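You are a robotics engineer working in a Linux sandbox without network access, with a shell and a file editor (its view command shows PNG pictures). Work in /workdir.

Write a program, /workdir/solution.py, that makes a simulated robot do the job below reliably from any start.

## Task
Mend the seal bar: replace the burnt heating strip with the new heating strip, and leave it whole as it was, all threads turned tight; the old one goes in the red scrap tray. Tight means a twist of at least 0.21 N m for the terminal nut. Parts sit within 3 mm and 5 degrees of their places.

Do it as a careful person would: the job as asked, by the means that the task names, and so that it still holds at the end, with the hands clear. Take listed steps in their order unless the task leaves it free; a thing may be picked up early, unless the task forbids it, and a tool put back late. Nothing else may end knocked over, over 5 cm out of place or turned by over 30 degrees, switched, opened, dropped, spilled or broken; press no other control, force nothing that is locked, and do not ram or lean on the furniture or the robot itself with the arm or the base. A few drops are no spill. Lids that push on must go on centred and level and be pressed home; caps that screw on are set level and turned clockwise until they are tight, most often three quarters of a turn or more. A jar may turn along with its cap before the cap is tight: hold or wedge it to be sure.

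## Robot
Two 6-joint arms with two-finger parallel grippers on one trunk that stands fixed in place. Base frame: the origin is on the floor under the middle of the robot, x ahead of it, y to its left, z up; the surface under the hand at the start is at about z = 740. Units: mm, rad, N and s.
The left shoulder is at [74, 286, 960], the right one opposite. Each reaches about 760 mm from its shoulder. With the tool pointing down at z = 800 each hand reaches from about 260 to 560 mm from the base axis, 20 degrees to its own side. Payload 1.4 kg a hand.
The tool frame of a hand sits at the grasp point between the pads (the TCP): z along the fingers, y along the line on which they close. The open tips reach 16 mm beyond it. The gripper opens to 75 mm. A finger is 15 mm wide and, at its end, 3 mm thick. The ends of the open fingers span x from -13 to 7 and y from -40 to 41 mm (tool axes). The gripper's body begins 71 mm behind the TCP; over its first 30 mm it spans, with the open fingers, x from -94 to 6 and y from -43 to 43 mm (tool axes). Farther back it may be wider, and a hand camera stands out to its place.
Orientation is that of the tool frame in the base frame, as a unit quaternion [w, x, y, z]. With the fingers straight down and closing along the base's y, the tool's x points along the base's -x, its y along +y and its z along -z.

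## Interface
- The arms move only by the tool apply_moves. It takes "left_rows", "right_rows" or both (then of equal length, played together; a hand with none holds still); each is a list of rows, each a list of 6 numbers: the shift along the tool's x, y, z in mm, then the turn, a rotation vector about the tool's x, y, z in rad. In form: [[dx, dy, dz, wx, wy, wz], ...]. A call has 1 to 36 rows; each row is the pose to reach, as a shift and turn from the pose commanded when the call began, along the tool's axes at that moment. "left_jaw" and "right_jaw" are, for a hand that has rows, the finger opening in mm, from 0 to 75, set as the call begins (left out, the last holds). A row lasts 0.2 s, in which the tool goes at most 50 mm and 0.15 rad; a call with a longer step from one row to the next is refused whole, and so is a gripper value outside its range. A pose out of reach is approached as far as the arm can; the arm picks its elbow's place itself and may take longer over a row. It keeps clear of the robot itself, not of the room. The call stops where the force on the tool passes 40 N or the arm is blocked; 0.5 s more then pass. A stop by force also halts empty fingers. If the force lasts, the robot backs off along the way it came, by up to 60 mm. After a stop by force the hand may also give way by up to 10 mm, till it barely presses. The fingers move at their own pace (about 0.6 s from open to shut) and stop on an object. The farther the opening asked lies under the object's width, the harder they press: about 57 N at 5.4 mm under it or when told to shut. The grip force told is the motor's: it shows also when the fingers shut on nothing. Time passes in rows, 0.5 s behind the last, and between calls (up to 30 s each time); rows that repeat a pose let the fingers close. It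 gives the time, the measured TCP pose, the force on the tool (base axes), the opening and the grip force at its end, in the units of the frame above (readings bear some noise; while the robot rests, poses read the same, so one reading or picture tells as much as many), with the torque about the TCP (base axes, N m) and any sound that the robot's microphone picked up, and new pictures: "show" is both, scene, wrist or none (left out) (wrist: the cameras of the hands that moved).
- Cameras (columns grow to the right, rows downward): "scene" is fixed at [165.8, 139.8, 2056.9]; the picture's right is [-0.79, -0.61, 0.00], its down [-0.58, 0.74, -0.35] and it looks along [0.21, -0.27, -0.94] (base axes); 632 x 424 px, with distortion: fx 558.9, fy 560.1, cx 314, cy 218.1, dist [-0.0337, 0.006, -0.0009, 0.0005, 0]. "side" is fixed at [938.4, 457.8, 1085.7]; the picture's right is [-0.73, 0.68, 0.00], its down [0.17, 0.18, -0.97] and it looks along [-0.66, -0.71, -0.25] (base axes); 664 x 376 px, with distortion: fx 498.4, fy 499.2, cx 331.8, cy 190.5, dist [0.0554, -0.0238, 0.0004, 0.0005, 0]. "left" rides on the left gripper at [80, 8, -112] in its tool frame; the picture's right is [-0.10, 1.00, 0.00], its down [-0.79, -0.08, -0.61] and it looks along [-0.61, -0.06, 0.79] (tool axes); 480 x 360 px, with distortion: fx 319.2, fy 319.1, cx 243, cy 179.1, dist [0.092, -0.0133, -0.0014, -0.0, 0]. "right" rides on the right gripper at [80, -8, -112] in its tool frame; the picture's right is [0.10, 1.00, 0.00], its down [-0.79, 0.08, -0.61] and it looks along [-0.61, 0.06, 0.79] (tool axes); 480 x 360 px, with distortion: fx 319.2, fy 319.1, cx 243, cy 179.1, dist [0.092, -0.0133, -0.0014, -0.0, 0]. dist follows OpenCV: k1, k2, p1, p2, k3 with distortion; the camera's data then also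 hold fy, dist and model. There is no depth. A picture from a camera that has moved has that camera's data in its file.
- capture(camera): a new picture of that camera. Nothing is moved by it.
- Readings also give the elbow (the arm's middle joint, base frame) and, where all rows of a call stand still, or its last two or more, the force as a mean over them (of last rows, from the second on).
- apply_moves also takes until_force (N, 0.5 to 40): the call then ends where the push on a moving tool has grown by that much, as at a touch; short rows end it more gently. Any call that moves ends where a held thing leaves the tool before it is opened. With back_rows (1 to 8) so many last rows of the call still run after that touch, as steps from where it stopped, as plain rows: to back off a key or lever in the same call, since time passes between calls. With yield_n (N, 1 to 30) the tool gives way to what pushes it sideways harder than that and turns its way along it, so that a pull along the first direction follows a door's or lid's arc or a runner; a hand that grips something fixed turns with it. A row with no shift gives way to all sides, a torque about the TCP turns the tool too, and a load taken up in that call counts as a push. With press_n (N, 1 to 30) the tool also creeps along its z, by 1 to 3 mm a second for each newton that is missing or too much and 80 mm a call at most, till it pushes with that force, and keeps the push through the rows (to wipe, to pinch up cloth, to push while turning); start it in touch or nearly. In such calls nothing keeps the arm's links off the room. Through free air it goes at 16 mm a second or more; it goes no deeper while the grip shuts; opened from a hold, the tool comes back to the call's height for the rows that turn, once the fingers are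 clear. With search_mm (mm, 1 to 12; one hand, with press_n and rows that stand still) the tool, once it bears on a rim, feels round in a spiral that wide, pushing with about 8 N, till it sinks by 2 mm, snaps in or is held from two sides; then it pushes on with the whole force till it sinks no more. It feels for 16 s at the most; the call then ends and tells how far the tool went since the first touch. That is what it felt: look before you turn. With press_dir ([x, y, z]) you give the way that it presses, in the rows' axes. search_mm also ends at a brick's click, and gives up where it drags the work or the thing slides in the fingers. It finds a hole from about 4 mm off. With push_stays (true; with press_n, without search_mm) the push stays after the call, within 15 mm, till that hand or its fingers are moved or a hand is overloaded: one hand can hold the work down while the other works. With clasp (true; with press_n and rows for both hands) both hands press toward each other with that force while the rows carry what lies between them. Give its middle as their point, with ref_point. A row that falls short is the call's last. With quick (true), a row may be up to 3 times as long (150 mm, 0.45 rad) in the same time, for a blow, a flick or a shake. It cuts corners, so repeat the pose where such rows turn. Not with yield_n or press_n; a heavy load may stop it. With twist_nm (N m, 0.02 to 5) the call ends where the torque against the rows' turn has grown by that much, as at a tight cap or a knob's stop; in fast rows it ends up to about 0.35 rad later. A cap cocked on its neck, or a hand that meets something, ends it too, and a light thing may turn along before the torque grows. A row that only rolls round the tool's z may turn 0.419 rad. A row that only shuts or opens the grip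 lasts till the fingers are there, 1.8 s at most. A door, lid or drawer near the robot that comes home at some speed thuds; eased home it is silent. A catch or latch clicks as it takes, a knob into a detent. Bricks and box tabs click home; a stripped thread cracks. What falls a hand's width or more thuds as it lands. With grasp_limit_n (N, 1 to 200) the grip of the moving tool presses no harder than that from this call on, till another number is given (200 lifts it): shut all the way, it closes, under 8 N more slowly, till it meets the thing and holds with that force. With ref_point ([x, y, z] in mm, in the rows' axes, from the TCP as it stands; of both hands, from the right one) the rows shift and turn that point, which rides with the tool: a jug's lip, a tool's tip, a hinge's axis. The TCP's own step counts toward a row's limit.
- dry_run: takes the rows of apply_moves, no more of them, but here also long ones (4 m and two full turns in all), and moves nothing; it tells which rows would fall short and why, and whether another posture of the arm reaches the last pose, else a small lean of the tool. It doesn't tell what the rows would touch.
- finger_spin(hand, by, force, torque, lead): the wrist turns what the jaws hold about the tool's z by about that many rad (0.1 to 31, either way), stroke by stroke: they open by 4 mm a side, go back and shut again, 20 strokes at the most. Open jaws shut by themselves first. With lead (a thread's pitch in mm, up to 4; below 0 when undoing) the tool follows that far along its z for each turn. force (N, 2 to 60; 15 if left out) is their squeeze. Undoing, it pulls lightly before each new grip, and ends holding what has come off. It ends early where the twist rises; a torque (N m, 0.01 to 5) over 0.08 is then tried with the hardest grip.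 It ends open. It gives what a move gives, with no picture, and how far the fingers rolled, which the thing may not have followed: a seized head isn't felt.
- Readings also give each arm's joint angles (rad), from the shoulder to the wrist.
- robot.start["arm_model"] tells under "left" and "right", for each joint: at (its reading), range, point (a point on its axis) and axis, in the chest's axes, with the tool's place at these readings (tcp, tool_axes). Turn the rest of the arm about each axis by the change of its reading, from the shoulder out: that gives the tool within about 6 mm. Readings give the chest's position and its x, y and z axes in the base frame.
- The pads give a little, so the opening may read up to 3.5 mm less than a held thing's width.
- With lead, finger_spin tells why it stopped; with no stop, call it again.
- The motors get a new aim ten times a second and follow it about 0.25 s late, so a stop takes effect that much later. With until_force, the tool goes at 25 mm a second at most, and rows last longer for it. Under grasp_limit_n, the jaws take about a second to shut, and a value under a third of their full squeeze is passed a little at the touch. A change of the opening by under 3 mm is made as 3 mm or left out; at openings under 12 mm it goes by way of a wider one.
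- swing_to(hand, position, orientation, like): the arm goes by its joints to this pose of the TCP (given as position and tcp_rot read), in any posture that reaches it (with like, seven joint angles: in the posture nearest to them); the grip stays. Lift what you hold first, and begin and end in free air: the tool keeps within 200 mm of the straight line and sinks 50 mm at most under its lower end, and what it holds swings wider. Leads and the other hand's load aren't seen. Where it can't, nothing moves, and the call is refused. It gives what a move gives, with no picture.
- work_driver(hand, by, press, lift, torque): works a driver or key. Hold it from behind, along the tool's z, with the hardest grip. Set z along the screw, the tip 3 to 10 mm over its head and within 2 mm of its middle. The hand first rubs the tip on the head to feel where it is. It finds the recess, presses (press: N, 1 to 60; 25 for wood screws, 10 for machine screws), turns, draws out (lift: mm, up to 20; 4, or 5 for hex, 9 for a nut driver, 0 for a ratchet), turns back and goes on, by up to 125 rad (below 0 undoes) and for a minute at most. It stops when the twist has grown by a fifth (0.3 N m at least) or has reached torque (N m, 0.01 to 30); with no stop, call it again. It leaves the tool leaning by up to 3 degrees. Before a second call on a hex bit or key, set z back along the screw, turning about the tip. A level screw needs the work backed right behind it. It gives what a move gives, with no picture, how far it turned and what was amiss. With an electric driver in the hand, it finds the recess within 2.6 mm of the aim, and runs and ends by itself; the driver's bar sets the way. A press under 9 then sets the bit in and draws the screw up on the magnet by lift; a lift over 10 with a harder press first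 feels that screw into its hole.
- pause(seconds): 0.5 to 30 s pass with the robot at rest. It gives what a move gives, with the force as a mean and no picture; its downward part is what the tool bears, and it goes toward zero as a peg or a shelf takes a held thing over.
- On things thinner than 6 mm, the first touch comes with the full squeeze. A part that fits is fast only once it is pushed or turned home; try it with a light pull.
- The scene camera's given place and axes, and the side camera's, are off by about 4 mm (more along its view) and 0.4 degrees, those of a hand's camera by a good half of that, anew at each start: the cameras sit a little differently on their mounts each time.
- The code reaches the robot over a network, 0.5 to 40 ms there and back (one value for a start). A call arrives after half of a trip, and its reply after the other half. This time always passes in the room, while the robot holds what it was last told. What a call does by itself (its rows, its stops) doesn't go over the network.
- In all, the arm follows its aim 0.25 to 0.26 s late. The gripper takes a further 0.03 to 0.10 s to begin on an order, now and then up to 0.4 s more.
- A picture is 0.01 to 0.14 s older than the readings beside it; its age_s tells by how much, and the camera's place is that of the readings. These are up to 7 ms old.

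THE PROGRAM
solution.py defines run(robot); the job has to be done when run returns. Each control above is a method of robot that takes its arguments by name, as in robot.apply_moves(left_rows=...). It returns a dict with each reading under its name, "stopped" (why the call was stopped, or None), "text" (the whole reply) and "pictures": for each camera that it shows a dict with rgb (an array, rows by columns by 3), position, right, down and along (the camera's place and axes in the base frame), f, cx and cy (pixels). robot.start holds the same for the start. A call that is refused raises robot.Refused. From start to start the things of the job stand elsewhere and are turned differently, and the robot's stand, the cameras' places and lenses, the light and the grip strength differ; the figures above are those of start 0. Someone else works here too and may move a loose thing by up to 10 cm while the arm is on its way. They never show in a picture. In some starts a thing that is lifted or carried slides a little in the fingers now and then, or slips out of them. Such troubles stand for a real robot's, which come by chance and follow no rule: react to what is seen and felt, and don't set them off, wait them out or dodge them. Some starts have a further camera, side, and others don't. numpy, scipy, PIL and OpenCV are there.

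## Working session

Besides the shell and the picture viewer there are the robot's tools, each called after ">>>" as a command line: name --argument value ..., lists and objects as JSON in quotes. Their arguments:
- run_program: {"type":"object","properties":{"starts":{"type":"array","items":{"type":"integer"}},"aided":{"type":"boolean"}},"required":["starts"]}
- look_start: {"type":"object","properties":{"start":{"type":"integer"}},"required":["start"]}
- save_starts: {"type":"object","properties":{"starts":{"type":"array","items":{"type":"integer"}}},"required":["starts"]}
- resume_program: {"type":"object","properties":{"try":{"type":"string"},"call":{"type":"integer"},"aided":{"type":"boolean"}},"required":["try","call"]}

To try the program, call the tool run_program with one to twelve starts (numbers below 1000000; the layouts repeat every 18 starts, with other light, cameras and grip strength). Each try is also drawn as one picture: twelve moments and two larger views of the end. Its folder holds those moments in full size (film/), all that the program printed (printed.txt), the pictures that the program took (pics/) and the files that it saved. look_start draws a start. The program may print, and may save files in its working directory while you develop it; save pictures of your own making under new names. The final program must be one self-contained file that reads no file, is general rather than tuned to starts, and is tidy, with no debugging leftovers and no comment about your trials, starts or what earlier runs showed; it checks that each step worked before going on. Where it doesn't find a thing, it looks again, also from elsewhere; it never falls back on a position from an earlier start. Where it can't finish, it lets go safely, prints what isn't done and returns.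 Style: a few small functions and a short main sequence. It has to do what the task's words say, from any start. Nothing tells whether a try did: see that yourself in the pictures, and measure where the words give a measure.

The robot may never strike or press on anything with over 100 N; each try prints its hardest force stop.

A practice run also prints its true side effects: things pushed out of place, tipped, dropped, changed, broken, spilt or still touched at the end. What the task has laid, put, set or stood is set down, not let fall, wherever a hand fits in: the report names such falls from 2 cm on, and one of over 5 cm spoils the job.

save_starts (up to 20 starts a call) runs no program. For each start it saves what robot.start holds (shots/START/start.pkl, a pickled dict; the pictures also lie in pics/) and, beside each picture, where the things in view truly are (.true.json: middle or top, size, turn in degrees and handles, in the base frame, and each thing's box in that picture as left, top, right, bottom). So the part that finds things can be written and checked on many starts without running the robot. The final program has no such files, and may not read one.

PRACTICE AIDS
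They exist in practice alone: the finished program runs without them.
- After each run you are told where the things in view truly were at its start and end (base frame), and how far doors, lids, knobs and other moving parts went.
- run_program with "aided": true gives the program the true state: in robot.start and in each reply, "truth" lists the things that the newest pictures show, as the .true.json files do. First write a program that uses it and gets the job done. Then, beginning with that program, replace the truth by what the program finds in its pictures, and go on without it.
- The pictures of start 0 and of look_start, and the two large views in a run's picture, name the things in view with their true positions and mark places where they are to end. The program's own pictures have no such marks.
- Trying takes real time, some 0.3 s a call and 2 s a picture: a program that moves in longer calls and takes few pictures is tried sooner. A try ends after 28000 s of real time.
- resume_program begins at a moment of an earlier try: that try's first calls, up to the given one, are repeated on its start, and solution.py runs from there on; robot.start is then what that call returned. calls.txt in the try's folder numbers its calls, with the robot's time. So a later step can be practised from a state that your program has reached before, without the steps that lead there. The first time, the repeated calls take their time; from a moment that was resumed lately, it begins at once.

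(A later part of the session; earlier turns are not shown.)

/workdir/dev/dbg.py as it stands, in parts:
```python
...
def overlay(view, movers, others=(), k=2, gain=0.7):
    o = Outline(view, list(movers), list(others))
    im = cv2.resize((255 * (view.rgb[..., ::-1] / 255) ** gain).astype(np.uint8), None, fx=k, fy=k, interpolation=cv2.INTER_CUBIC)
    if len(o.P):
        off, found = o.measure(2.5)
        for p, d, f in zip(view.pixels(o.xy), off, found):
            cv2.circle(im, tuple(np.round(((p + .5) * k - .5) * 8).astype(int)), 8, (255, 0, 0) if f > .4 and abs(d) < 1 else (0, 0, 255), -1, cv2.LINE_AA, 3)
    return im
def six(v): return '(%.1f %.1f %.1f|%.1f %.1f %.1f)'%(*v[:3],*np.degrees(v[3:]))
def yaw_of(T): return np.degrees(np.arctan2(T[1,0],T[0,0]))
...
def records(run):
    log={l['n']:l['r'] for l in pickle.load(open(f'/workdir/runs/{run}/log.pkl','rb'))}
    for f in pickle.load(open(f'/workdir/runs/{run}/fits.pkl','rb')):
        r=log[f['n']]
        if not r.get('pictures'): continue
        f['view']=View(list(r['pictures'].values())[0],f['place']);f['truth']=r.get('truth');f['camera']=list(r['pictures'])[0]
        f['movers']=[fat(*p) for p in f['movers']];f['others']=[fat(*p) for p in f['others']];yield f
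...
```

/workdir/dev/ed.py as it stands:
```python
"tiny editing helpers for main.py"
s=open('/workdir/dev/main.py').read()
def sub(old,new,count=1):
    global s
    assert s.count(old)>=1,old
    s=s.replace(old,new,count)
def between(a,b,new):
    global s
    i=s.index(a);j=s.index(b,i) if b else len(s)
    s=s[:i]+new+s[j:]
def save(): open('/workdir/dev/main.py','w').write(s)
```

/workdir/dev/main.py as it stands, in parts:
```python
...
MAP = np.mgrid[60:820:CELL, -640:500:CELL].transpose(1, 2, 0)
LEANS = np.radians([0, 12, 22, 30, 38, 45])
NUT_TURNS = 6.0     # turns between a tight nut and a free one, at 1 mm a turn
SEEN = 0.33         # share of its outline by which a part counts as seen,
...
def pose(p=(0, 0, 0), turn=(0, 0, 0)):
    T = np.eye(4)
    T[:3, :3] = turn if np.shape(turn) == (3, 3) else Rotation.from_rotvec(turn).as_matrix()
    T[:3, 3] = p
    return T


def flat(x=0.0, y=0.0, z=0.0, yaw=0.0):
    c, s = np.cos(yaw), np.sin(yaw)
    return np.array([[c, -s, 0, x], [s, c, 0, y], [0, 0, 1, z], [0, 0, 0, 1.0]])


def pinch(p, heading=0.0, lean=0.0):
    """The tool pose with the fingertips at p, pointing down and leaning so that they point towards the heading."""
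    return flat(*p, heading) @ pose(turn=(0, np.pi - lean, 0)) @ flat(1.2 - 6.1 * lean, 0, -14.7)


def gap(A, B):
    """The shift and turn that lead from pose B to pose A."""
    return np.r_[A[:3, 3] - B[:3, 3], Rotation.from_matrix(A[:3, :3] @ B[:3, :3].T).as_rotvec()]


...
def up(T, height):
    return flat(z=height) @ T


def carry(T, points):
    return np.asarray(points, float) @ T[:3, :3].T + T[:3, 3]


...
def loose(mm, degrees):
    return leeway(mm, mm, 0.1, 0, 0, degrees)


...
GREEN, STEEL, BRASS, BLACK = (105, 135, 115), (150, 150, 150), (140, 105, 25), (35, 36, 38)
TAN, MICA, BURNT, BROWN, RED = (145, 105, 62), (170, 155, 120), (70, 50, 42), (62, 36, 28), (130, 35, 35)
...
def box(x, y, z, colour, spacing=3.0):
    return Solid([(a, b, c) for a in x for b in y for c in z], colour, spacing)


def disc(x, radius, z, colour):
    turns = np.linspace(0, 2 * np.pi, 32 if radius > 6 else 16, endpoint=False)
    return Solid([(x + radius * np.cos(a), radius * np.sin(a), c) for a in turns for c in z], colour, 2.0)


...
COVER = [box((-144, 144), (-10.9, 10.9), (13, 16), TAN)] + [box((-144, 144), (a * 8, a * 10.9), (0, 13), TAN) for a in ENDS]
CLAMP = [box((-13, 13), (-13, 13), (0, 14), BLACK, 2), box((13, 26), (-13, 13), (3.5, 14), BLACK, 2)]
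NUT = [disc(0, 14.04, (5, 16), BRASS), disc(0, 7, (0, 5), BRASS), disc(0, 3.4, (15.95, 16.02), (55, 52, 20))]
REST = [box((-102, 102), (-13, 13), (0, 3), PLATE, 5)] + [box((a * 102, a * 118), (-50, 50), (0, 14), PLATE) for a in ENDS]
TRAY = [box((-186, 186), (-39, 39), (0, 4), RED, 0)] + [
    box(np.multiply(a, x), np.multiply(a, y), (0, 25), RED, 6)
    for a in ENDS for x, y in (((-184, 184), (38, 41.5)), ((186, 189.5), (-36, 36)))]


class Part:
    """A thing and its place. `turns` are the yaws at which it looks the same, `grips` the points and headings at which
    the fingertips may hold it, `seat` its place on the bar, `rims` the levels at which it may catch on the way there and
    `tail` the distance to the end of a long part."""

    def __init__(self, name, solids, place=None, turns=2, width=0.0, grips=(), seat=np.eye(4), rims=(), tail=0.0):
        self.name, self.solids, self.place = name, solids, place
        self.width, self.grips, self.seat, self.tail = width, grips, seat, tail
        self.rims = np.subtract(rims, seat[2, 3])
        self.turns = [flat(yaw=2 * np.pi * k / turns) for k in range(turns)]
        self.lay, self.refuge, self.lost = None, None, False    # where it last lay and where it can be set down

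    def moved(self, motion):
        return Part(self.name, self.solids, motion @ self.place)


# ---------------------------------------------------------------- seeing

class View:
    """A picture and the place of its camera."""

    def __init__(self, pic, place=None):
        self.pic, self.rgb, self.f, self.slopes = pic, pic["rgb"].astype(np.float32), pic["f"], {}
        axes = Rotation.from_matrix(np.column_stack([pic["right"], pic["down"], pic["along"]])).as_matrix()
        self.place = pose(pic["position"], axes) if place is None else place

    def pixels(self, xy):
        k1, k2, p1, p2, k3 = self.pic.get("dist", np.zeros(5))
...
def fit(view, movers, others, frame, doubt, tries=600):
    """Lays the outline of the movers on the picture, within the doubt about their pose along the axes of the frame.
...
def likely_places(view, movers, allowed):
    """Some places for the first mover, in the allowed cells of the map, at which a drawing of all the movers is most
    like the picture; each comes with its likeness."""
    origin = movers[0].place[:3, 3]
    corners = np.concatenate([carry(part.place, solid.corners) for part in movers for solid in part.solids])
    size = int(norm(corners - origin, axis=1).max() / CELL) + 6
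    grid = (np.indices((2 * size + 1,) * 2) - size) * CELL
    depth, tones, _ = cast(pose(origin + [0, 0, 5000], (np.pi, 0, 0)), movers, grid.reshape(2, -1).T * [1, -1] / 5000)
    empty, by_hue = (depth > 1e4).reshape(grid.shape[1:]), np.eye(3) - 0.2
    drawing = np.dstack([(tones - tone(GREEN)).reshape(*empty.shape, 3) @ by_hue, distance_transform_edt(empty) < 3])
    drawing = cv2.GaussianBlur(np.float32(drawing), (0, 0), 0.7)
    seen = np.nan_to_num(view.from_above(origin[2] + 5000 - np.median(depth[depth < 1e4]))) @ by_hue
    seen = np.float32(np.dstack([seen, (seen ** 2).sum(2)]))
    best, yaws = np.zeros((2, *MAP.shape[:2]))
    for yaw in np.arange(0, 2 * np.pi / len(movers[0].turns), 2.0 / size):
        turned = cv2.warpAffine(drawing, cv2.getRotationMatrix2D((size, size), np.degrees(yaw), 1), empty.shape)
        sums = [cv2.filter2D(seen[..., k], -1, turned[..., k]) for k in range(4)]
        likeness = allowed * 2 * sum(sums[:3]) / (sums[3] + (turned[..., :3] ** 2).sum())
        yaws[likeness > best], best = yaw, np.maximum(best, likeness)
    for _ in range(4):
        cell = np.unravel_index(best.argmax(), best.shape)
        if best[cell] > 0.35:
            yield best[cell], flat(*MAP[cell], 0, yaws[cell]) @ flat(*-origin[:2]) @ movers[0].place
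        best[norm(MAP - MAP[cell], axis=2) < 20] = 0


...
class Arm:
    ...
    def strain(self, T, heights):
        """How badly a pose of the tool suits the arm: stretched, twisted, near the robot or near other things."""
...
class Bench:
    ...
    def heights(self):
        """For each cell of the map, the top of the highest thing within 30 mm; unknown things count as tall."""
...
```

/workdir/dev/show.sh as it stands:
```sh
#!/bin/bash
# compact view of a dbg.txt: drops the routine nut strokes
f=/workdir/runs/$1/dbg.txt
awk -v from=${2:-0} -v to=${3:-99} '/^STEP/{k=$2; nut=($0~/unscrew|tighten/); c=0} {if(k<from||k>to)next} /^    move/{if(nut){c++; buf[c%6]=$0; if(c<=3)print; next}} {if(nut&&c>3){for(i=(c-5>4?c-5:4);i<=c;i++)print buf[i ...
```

```bash
cd /workdir; grep -n "relocated\|MISHAP" runs/0[12]*/dbg.txt | cut -c1-170 | head -30; cat > dev/t27.py <<'X'
import pickle,sys,numpy as np
for run in sys.argv[1:]:
    log=pickle.load(open(f'/workdir/runs/{run}/log.pkl','rb'));seen=None
    for l in log:
        r=l['r']
        if r.get('truth') and r.get('pictures'):
            cur=[(t['name'][:9],tuple(t['centre']),t['tilt']) for t in r['truth'] if 'centre' in t and ('terminal' in t['name'] or 'end clamp' in t['name']) and t['centre'][2]<752]
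            if cur and cur!=seen: print(run,l.get('n'),cur)
            seen=cur or seen
X
python3 dev/t27.py 015_start4 013_start4 | cut -c1-250 | head -40
```

```text
runs/024_start4/dbg.txt:64:  MISHAP 270 the end clamp does not go down thread<transfer<refit<persist
runs/024_start4/dbg.txt:80:  MISHAP 293 the end clamp does not go down thread<transfer<refit<persist
runs/024_start4/dbg.txt:96:  MISHAP 316 the end clamp does not go down thread<transfer<refit<persist
runs/024_start4/dbg.txt:112:  MISHAP 339 the end clamp does not go down thread<transfer<refit<persist
runs/024_start4/dbg.txt:128:  MISHAP 362 the end clamp does not go down thread<transfer<refit<persist
runs/024_start4/dbg.txt:144:  MISHAP 385 the end clamp does not go down thread<transfer<refit<persist
runs/024_start4/dbg.txt:145:  MISHAP 385 giving up after 6 attempts persist
runs/025_start4/dbg.txt:21:  MISHAP 280 the terminal nut is not seen at its place look<approach<take<transfer<refit
runs/025_start4/dbg.txt:26:  relocated terminal nut [505.   94.4 740. ] 63
runs/025_start4/dbg.txt:29:  MISHAP 288 the left hand does not see the jig look<use<approach<take<transfer
runs/025_start4/dbg.txt:61:  MISHAP 324 the terminal nut is not seen at its place look<let_go<thread<transfer<refit
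runs/025_start4/dbg.txt:67:  MISHAP 334 the terminal nut is not to be seen find<relocate<persist
runs/025_start4/dbg.txt:68:  relocated terminal nut [490.1 -19.5 800. ] -45
runs/025_start4/dbg.txt:70:  MISHAP 337 the terminal nut is not seen at its place look<approach<take<transfer<refit
runs/025_start4/dbg.txt:76:  MISHAP 346 the terminal nut is not to be seen find<relocate<persist
runs/025_start4/dbg.txt:77:  relocated terminal nut [490.1 -19.5 800. ] 45
runs/025_start4/dbg.txt:79:  MISHAP 349 the terminal nut is not seen at its place look<approach<take<transfer<refit
runs/025_start4/dbg.txt:85:  MISHAP 358 the terminal nut is not to be seen find<relocate<persist
runs/025_start4/dbg.txt:86:  relocated terminal nut [490.1 -19.5 800. ] 45
runs/025_start4/dbg.txt:88:  MISHAP 361 the terminal nut is not seen at its place look<approach<take<transfer<refit
runs/025_start4/dbg.txt:94:  MISHAP 370 the terminal nut is not to be seen find<relocate<persist
runs/025_start4/dbg.txt:95:  relocated terminal nut [490.1 -19.5 800. ] 45
runs/025_start4/dbg.txt:97:  MISHAP 373 the terminal nut is not seen at its place look<approach<take<transfer<refit
runs/025_start4/dbg.txt:99:  MISHAP 373 giving up after 6 attempts persist
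runs/026_start4/dbg.txt:4:  MISHAP 280 the terminal nut is not seen at its place look<approach<take<transfer<refit
runs/026_start4/dbg.txt:9:  relocated terminal nut [505.1  94.6 740. ] 63
runs/026_start4/dbg.txt:138:  MISHAP 434 the nut has not come tight tighten<persist
runs/028_start4/dbg.txt:11:  MISHAP 380 the clamp has turned under the nut tighten<persist
015_start4 67 [('terminal ', (438.0, 43.0, 748.0), 0)]
013_start4 51 [('terminal ', (399.0, -386.0, 748.0), 0)]
013_start4 98 [('terminal ', (399.0, -386.0, 748.0), 0), ('terminal ', (292.0, -377.0, 748.0), 0)]
013_start4 113 [('end clamp', (327.0, -424.0, 747.0), 0), ('terminal ', (399.0, -386.0, 748.0), 0), ('terminal ', (292.0, -377.0, 748.0), 0)]
013_start4 128 [('end clamp', (327.0, -424.0, 747.0), 0), ('end clamp', (356.0, -367.0, 747.0), 0), ('terminal ', (399.0, -386.0, 748.0), 0), ('terminal ', (292.0, -377.0, 748.0), 0)]
```

```bash
cd /workdir/dev; cat > t28.py <<'X'
from dbg import *
ims=[]
for run in sys.argv[1:]:
    fs=[f for f in records(run) if f['movers'][0].name=='end clamp' and f['movers'][0].place[2,3]<745 and f['camera']!='scene']
    for f in fs[:6:2]+fs[-1:]:
        v=f['view'];c=carry(inv(v.place),carry(f['result'][0]@f['movers'][0].place,(6,0,7)));u,w=v.pixels(c[:2]/c[2]).astype(int)
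        im=cv2.getRectSubPix(v.rgb,(130,130),(float(u),float(w)));im=(255*(im[...,::-1]/255)**0.6).astype(np.uint8)
        im=cv2.resize(im,None,fx=3,fy=3,interpolation=cv2.INTER_CUBIC);cv2.putText(im,'%s %d %.2f'%(run[-2:],f['n'],f['result'][1]),(3,14),0,.5,(0,255,255));ims.append(im)
cv2.imwrite('/workdir/view/a.jpg',np.vstack([np.hstack(ims[k:k+4]) for k in range(0,len(ims)-3,4)]))
X
python3 t28.py 031_start36 031_start39 031_start42
```

```text
(no output)
```

View /workdir/view/a.jpg

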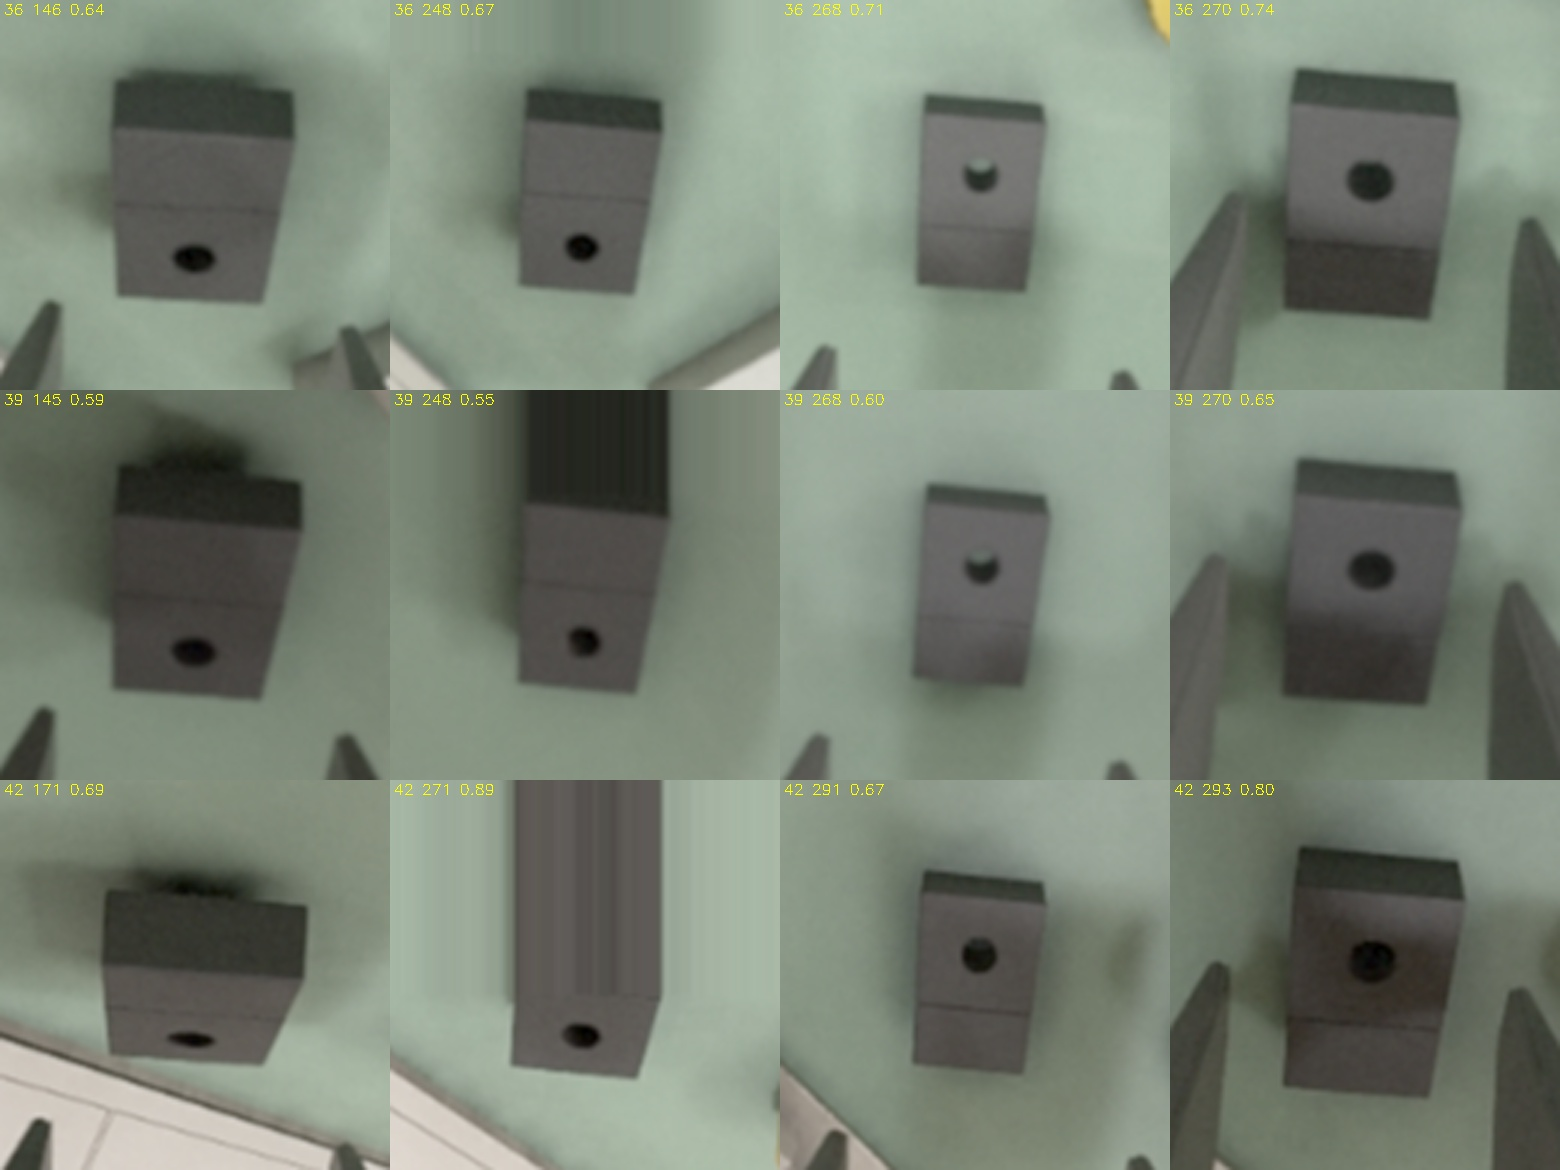

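```bash
cd /workdir/dev; cat > t29.py <<'X'
from dbg import *
import dbg
ims=[]
for run in sys.argv[1:]:
    done=set();c=0
    for f in records(run):
        ps={p.name:p for p in f['movers']+f['others']}
        if f['camera']=='scene' or f['n'] in done or f['movers'][0].name=='jig' or 'scrap tray' not in ps or 'burnt strip' not in ps: continue
        done.add(f['n']);tray=ps['scrap tray'];old=ps['burnt strip']
        if abs((inv(tray.place)@old.place)[1,3])>20: continue
        v=f['view'];oth=[p for p in f['movers']+f['others'] if p is not tray]
        m,sh,_=main.fit(v,[tray],oth,pose(tray.place[:3,3]),loose(5,1))
        print(run,f['n'],'%.2f'%sh,six(gap(m@tray.place,tray.place)))
        ims.append(overlay(v,[tray.moved(m)],oth));c+=1
        if c==2: break
cv2.imwrite('/workdir/view/a.jpg',cv2.resize(np.vstack([np.hstack(ims[k:k+2]) for k in range(0,len(ims)-1,2)]),None,fx=.75,fy=.75,interpolation=cv2.INTER_AREA))
X
python3 t29.py 031_start36 031_start39 031_start42
```

```text
031_start36 191 0.40 (-0.2 0.3 0.0|0.0 -0.0 0.1)
031_start36 195 0.38 (-0.5 0.6 0.0|-0.0 0.0 -1.0)
031_start39 190 0.39 (1.0 -1.3 0.0|0.0 -0.0 0.1)
031_start39 194 0.43 (-3.3 0.2 0.0|-0.0 0.0 -0.5)
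031_start42 216 0.48 (0.7 -0.8 0.0|-0.0 0.0 -0.4)
031_start42 220 0.42 (-5.6 6.0 0.0|-0.0 0.0 -1.1)
```

View /workdir/view/a.jpg

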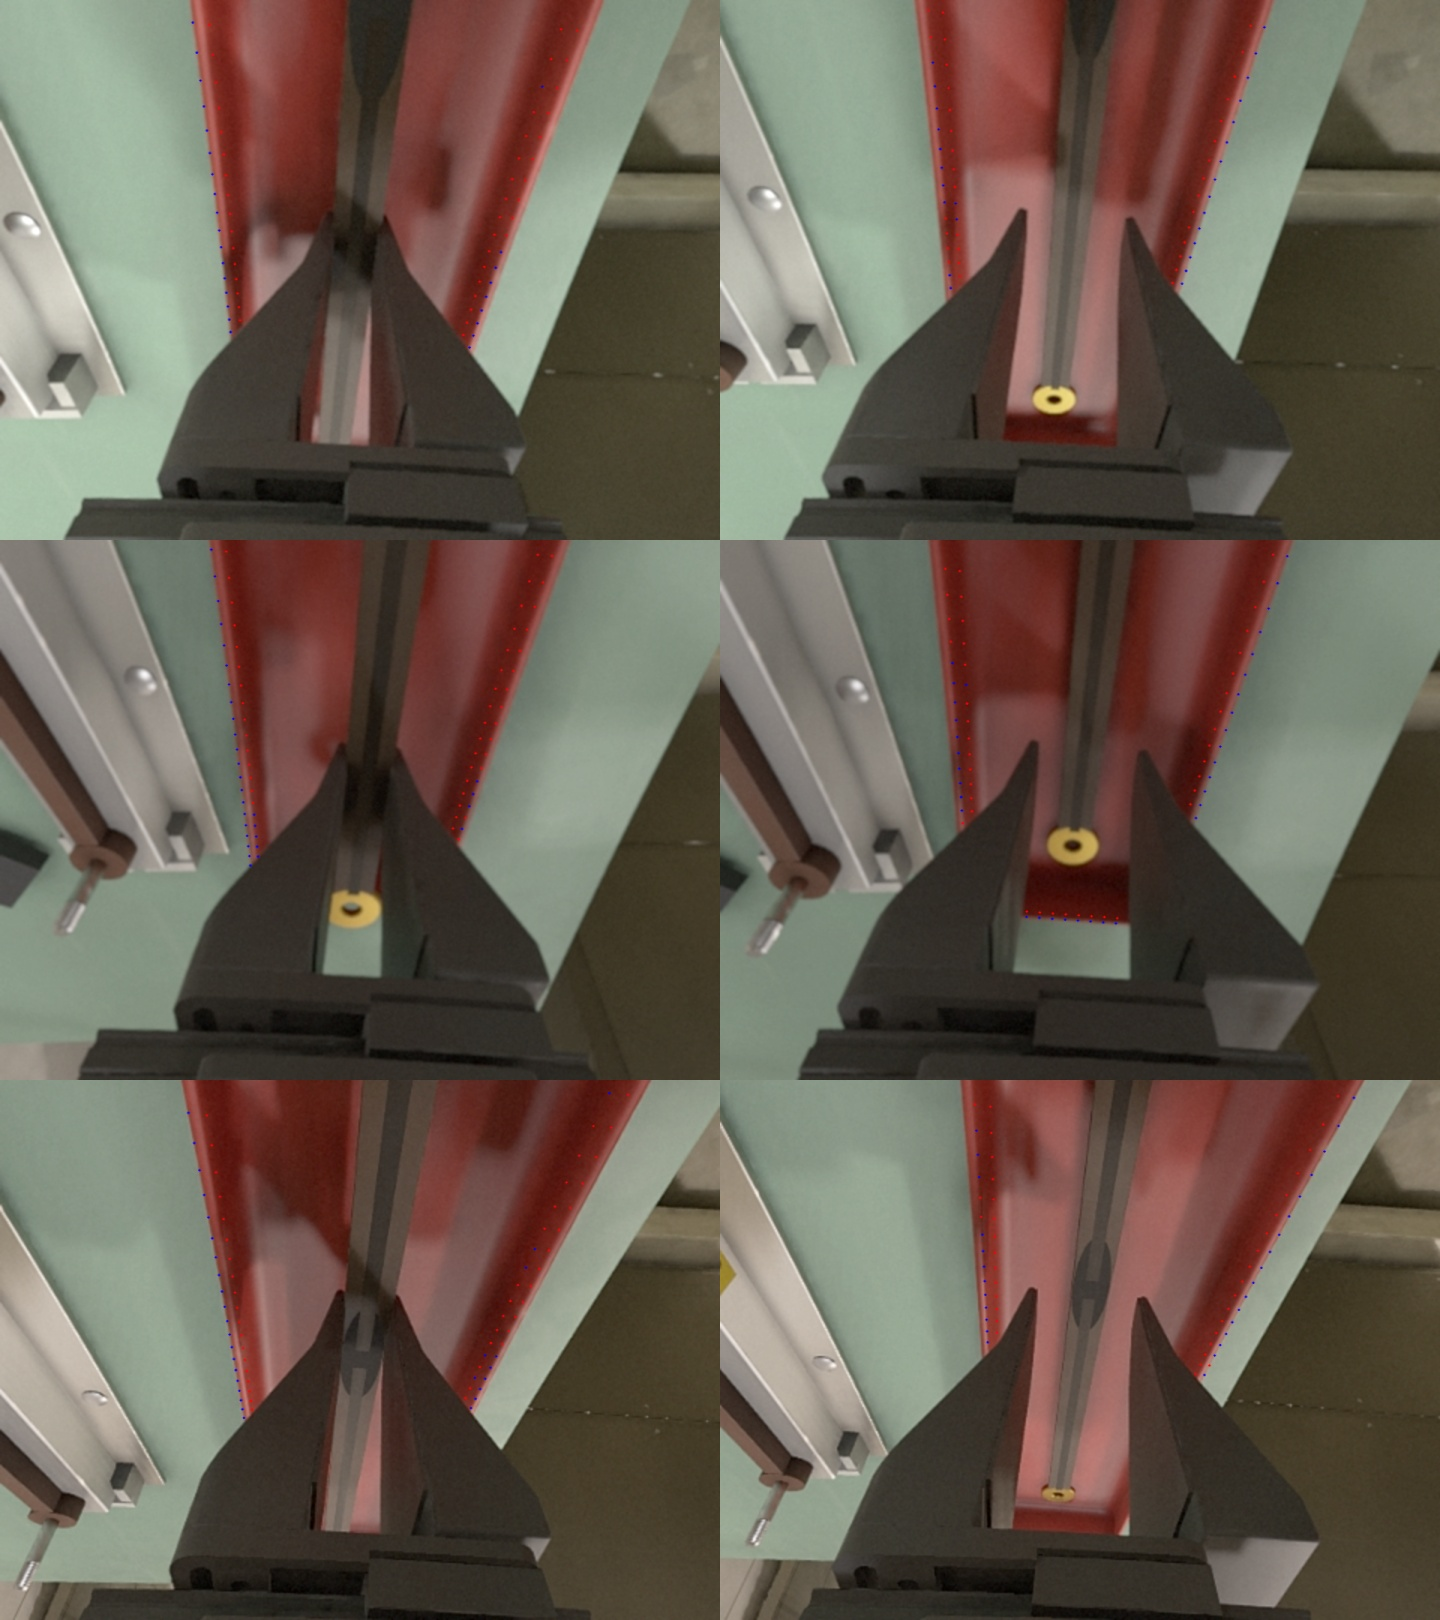

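```bash
cd /workdir/dev; ./show.sh 031_start48 7 7 200 | head -24; cat > t30.py <<'X'
from dbg import *
import dbg
k,B=pickle.load(open('/workdir/runs/031_start48/ck_340.pkl','rb'))
H=B.heights()
print('bar',B.bar.place[:3,3],yaw_of(B.bar.place),'rest',B.rest.place[:3,3],yaw_of(B.rest.place),'new',B.new.place[:3,3],'tray',B.tray.place[:3,3])
for A in B.arms:
  for name,P,pt in [('cover on rest',B.rest.place@flat(0,-25*np.sign((inv(B.rest.place)@B.new.place)[1,3]),14),(-120,0,4)),('cover',B.cover.place,(-120,0,4)),('new',B.new.place,(-134,0,-4))]:
    for t in B.cover.turns:
      print(A.side,name,carry(P@t,pt),[np.array([A.strain(up(P@t@pinch(pt,0,l),h),H) for l in LEANS]) for h in (0,80)])
X
python3 t30.py
```

```text
STEP 7 take off the cover n=340 t=0
  plan 0.0s left lean 45 grip [-127.9    0.    16.9] to [645.5  55.8 754. ] -79
  look 345  | jig 0.43 | cover 0.75 -0.2 -2.4 0.0 0.2°
  look 347  | jig 0.39 | cover 0.66 -0.0 -1.4 0.0 -0.1°
    move 348 l (-0.4 -1.0 -2.6|0.1 0.2 -0.1) F [ 2.3 -0.1  0.4] M -0.01 jaw 38.4
    move 349 l  F [0.9 0.2 0.3] M -0.06 jaw 21.1
    move 350 l (-0.8 1.2 -4.5|0.5 0.3 -0.2) F [-0.8  0.6 -2.7] M -0.01 jaw 21.1
  look 351  | jig 0.60 arm(0.6 0.6 -0.2|0.1 -0.3 -0.0) | seal bar 0.81 -0.2 -0.3 0.0 0.0° | load 0.62 0.61 (-0.6 -0.2 -0.2|-0.1 0.2 -0.2) at [141.8   0.8  86.1] far [-146.2   -0.1   82.4]
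  MISHAP 351 the left arm cannot reach its goal track<move<goto<put<transfer
  MISHAP 352 the left arm cannot reach its goal track<move<goto<put<free_hands
  MISHAP 352 the left arm cannot reach its goal track<move<goto<put<free_hands
  MISHAP 352 the left arm cannot reach its goal track<move<goto<put<free_hands
  MISHAP 352 the left arm cannot reach its goal track<move<goto<put<free_hands
  MISHAP 352 the left arm cannot reach its goal track<move<goto<put<free_hands
  MISHAP 352 giving up after 6 attempts persist
Traceback (most recent call last):
  File "/workdir/dev/dbg.py", line 124, in go
    B.persist(step,*parts)
    ~~~~~~~~~^^^^^^^^^^^^^
  File "/workdir/dev/main.py", line 1065, in persist
    raise Mishap(f"giving up after {ATTEMPTS} attempts")
main.Mishap: giving up after 6 attempts

bar [498.5 -36.5 740. ] 89.5334326340071 rest [621.   50.8 740. ] 101.41384944361289 new [596.4  45.6 754. ] tray [362.5 -78.9 740. ]
left cover on rest [669.3 -61.8 758. ] [array([inf, inf, inf, inf, inf, inf]), array([inf, inf, inf, inf, inf, inf])]
left cover on rest [621.8 173.4 758. ] [array([inf, inf, inf, inf, 4.2, 2.2]), array([inf, inf, inf, inf, inf, inf])]
left cover [ 497.5 -156.4  771. ] [array([inf, inf, inf, inf, inf, inf]), array([inf, inf, inf, inf, inf, inf])]
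left cover [499.5  83.5 771. ] [array([1. , 0.3, 0.2, 0.2, 0.2, 0.2]), array([inf, 0.8, 0.3, 0.2, 0.2, 0.2])]
left new [623.2 -85.7 750. ] [array([inf, inf, inf, inf, inf, inf]), array([inf, inf, inf, inf, inf, inf])]
left new [569.5 176.9 750. ] [array([inf, 1.6, 0.6, 0.3, 0.2, 0.2]), array([inf, inf, 1.4, 0.7, 0.3, 0.2])]
right cover on rest [669.3 -61.8 758. ] [array([inf, inf, inf, inf, inf, inf]), array([inf, inf, inf, inf, inf, inf])]
right cover on rest [621.8 173.4 758. ] [array([inf, inf, inf, inf, inf, inf]), array([inf, inf, inf, inf, inf, inf])]
right cover [ 497.5 -156.4  771. ] [array([0.2, 0.2, 0.2, 0.3, 0.3, 0.3]), array([0.4, 0.2, 0.2, 0.3, 0.3, 0.3])]
right cover [499.5  83.5 771. ] [array([inf, inf, inf, inf, inf, inf]), array([inf, inf, inf, inf, inf, inf])]
right new [623.2 -85.7 750. ] [array([inf, inf, inf, inf, inf, inf]), array([inf, inf, inf, inf, inf, inf])]
right new [569.5 176.9 750. ] [array([inf, inf, inf, inf, inf, inf]), array([inf, inf, inf, inf, inf, inf])]
```

```bash
cd /workdir/dev; cp main.py main_v4.py; cat > e1.py <<'X'
from ed import *
sub('''LEANS = np.radians([0, 12, 22, 30, 38, 45])
''','''LEANS = np.radians([0, 12, 22, 30, 38, 45])    # of the hand at work,
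TILTS = np.radians(np.linspace(-30, 48, 6))    # and when it turns a fallen part over
''')
sub('''CLAMP = [box((-13, 13), (-13, 13), (0, 14), BLACK, 2), box((13, 26), (-13, 13), (3.5, 14), BLACK, 2)]
NUT = [disc(0, 14.04, (5, 16), BRASS), disc(0, 7, (0, 5), BRASS), disc(0, 3.4, (15.95, 16.02), (55, 52, 20))]
''','''CLAMP = [box((-13, 13), (-13, 13), (0, 14), BLACK, 2), box((13, 26), (-13, 13), (3.5, 14), BLACK, 2),
         disc(0, 3.7, (-0.02, 14.02), (8, 8, 8))]
NUT = [disc(0, 14.04, (5, 16), BRASS), disc(0, 7, (0, 5), BRASS), disc(0, 3.4, (-0.02, 16.02), (55, 52, 20))]
''')
between('TRAY = [','class Part:','''TRAY = [box((-186, 186), (-39, 39), (0, 4), RED, 0)] + [
    box(np.multiply(a, x), np.multiply(a, y), (0, 24), RED, 0)
    for a in ENDS for x, y in (((-186, 186), (35, 41.5)), ((183, 189), (-38, 38)))]
TRAY[0].edges = box((-189.3, 189.3), (-41.8, 41.8), (24, 24.1), RED, 4).edges    # only the outside of its rim shows


''')
between('class Part:','# ---------------------------------------------------------------- seeing','''class Part:
    """A thing and its place. `turns` are the yaws at which it looks the same, `falls` the other ways in which it can
    lie, `span` its length and width between the fingers, `grips` the points and headings at which the fingertips may
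    hold it, `core` the point by which it is turned over, `seat` its place on the bar, `rims` the levels at which it may
    catch on the way there and `tail` the distance to the end of a long part."""

    def __init__(self, name, solids, place=None, turns=2, falls=(), span=(0, 0), grips=(), core=(0, 0, 0),
                 seat=np.eye(4), rims=(), tail=0.0):
        self.name, self.solids, self.place = name, solids, place
        self.span, self.grips, self.core, self.seat, self.tail = span, grips, core, seat, tail
        self.rims = np.subtract(rims, seat[2, 3])
        self.turns = [flat(yaw=2 * np.pi * k / turns) for k in range(turns)]
        self.rests = [pose(turn=np.radians((roll, pitch, 0))) for roll, pitch in ((0, 0), *falls)]
        self.lay = self.refuge = None     # where it last lay, and where it can be set down
        self.lost = self.astray = False   # whether it has to be found anew, and whether it may lie askew on something

    def moved(self, motion):
        return Part(self.name, self.solids, motion @ self.place)

    def corners(self):
        return carry(self.place, np.concatenate([solid.corners for solid in self.solids]))

    def fallen(self):
        return self.astray or self.place[2, 2] < 0.999


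''')
sub('''    corners = np.concatenate([carry(part.place, solid.corners) for part in movers for solid in part.solids])
''','''    corners = np.concatenate([part.corners() for part in movers])
''')
save()
X
python3 e1.py; grep -n "width" main.py
```

```text
167:    lie, `span` its length and width between the fingers, `grips` the points and headings at which the fingertips may
500:        return self.load is not None and -4 < self.opening - self.load.width < 4
653:        self.new = Part("new strip", NEW_STRIP, width=14, grips=[((-134, 0, -4), 0)],
655:        self.old = Part("burnt strip", OLD_STRIP, width=14, grips=[((x, 0, -3), 0) for x in (-40, 40, 100)],
657:        self.cover = Part("cover", COVER, width=22, grips=[((-120, 0, 4), 0)], seat=flat(z=27), rims=[40], tail=144)
658:        self.clamps = [Part("end clamp", CLAMP, turns=1, width=26, grips=[((2, 0, 4), 0), ((2, 0, 4), np.pi)],
660:        self.nuts = [Part("terminal nut", NUT, turns=12, width=28, grips=[((0, 0, 6.5), 0)],
788:        arm.goto(up(high, max(0, TABLE + CARRY + 15 - high[2, 3])), jaw=part.width + 16)
797:        if not -4 < arm.opening - part.width < 2:
809:        arm.move(up(arm.where(), 25), pace=10, jaw=part.width + 16)
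948:            arm.goto(up(nut.place @ grip, 38), jaw=nut.width + 16)
957:        if not -4 < arm.opening - nut.width < 2:
967:        arm.move(*[up(nut.place @ grip, lift) for grip, lift in zip(grips[::-1], lifts)], jaw=nut.width + 12)
971:        arm.move(up(arm.where(), 22), pace=10, jaw=nut.width + 16)
```

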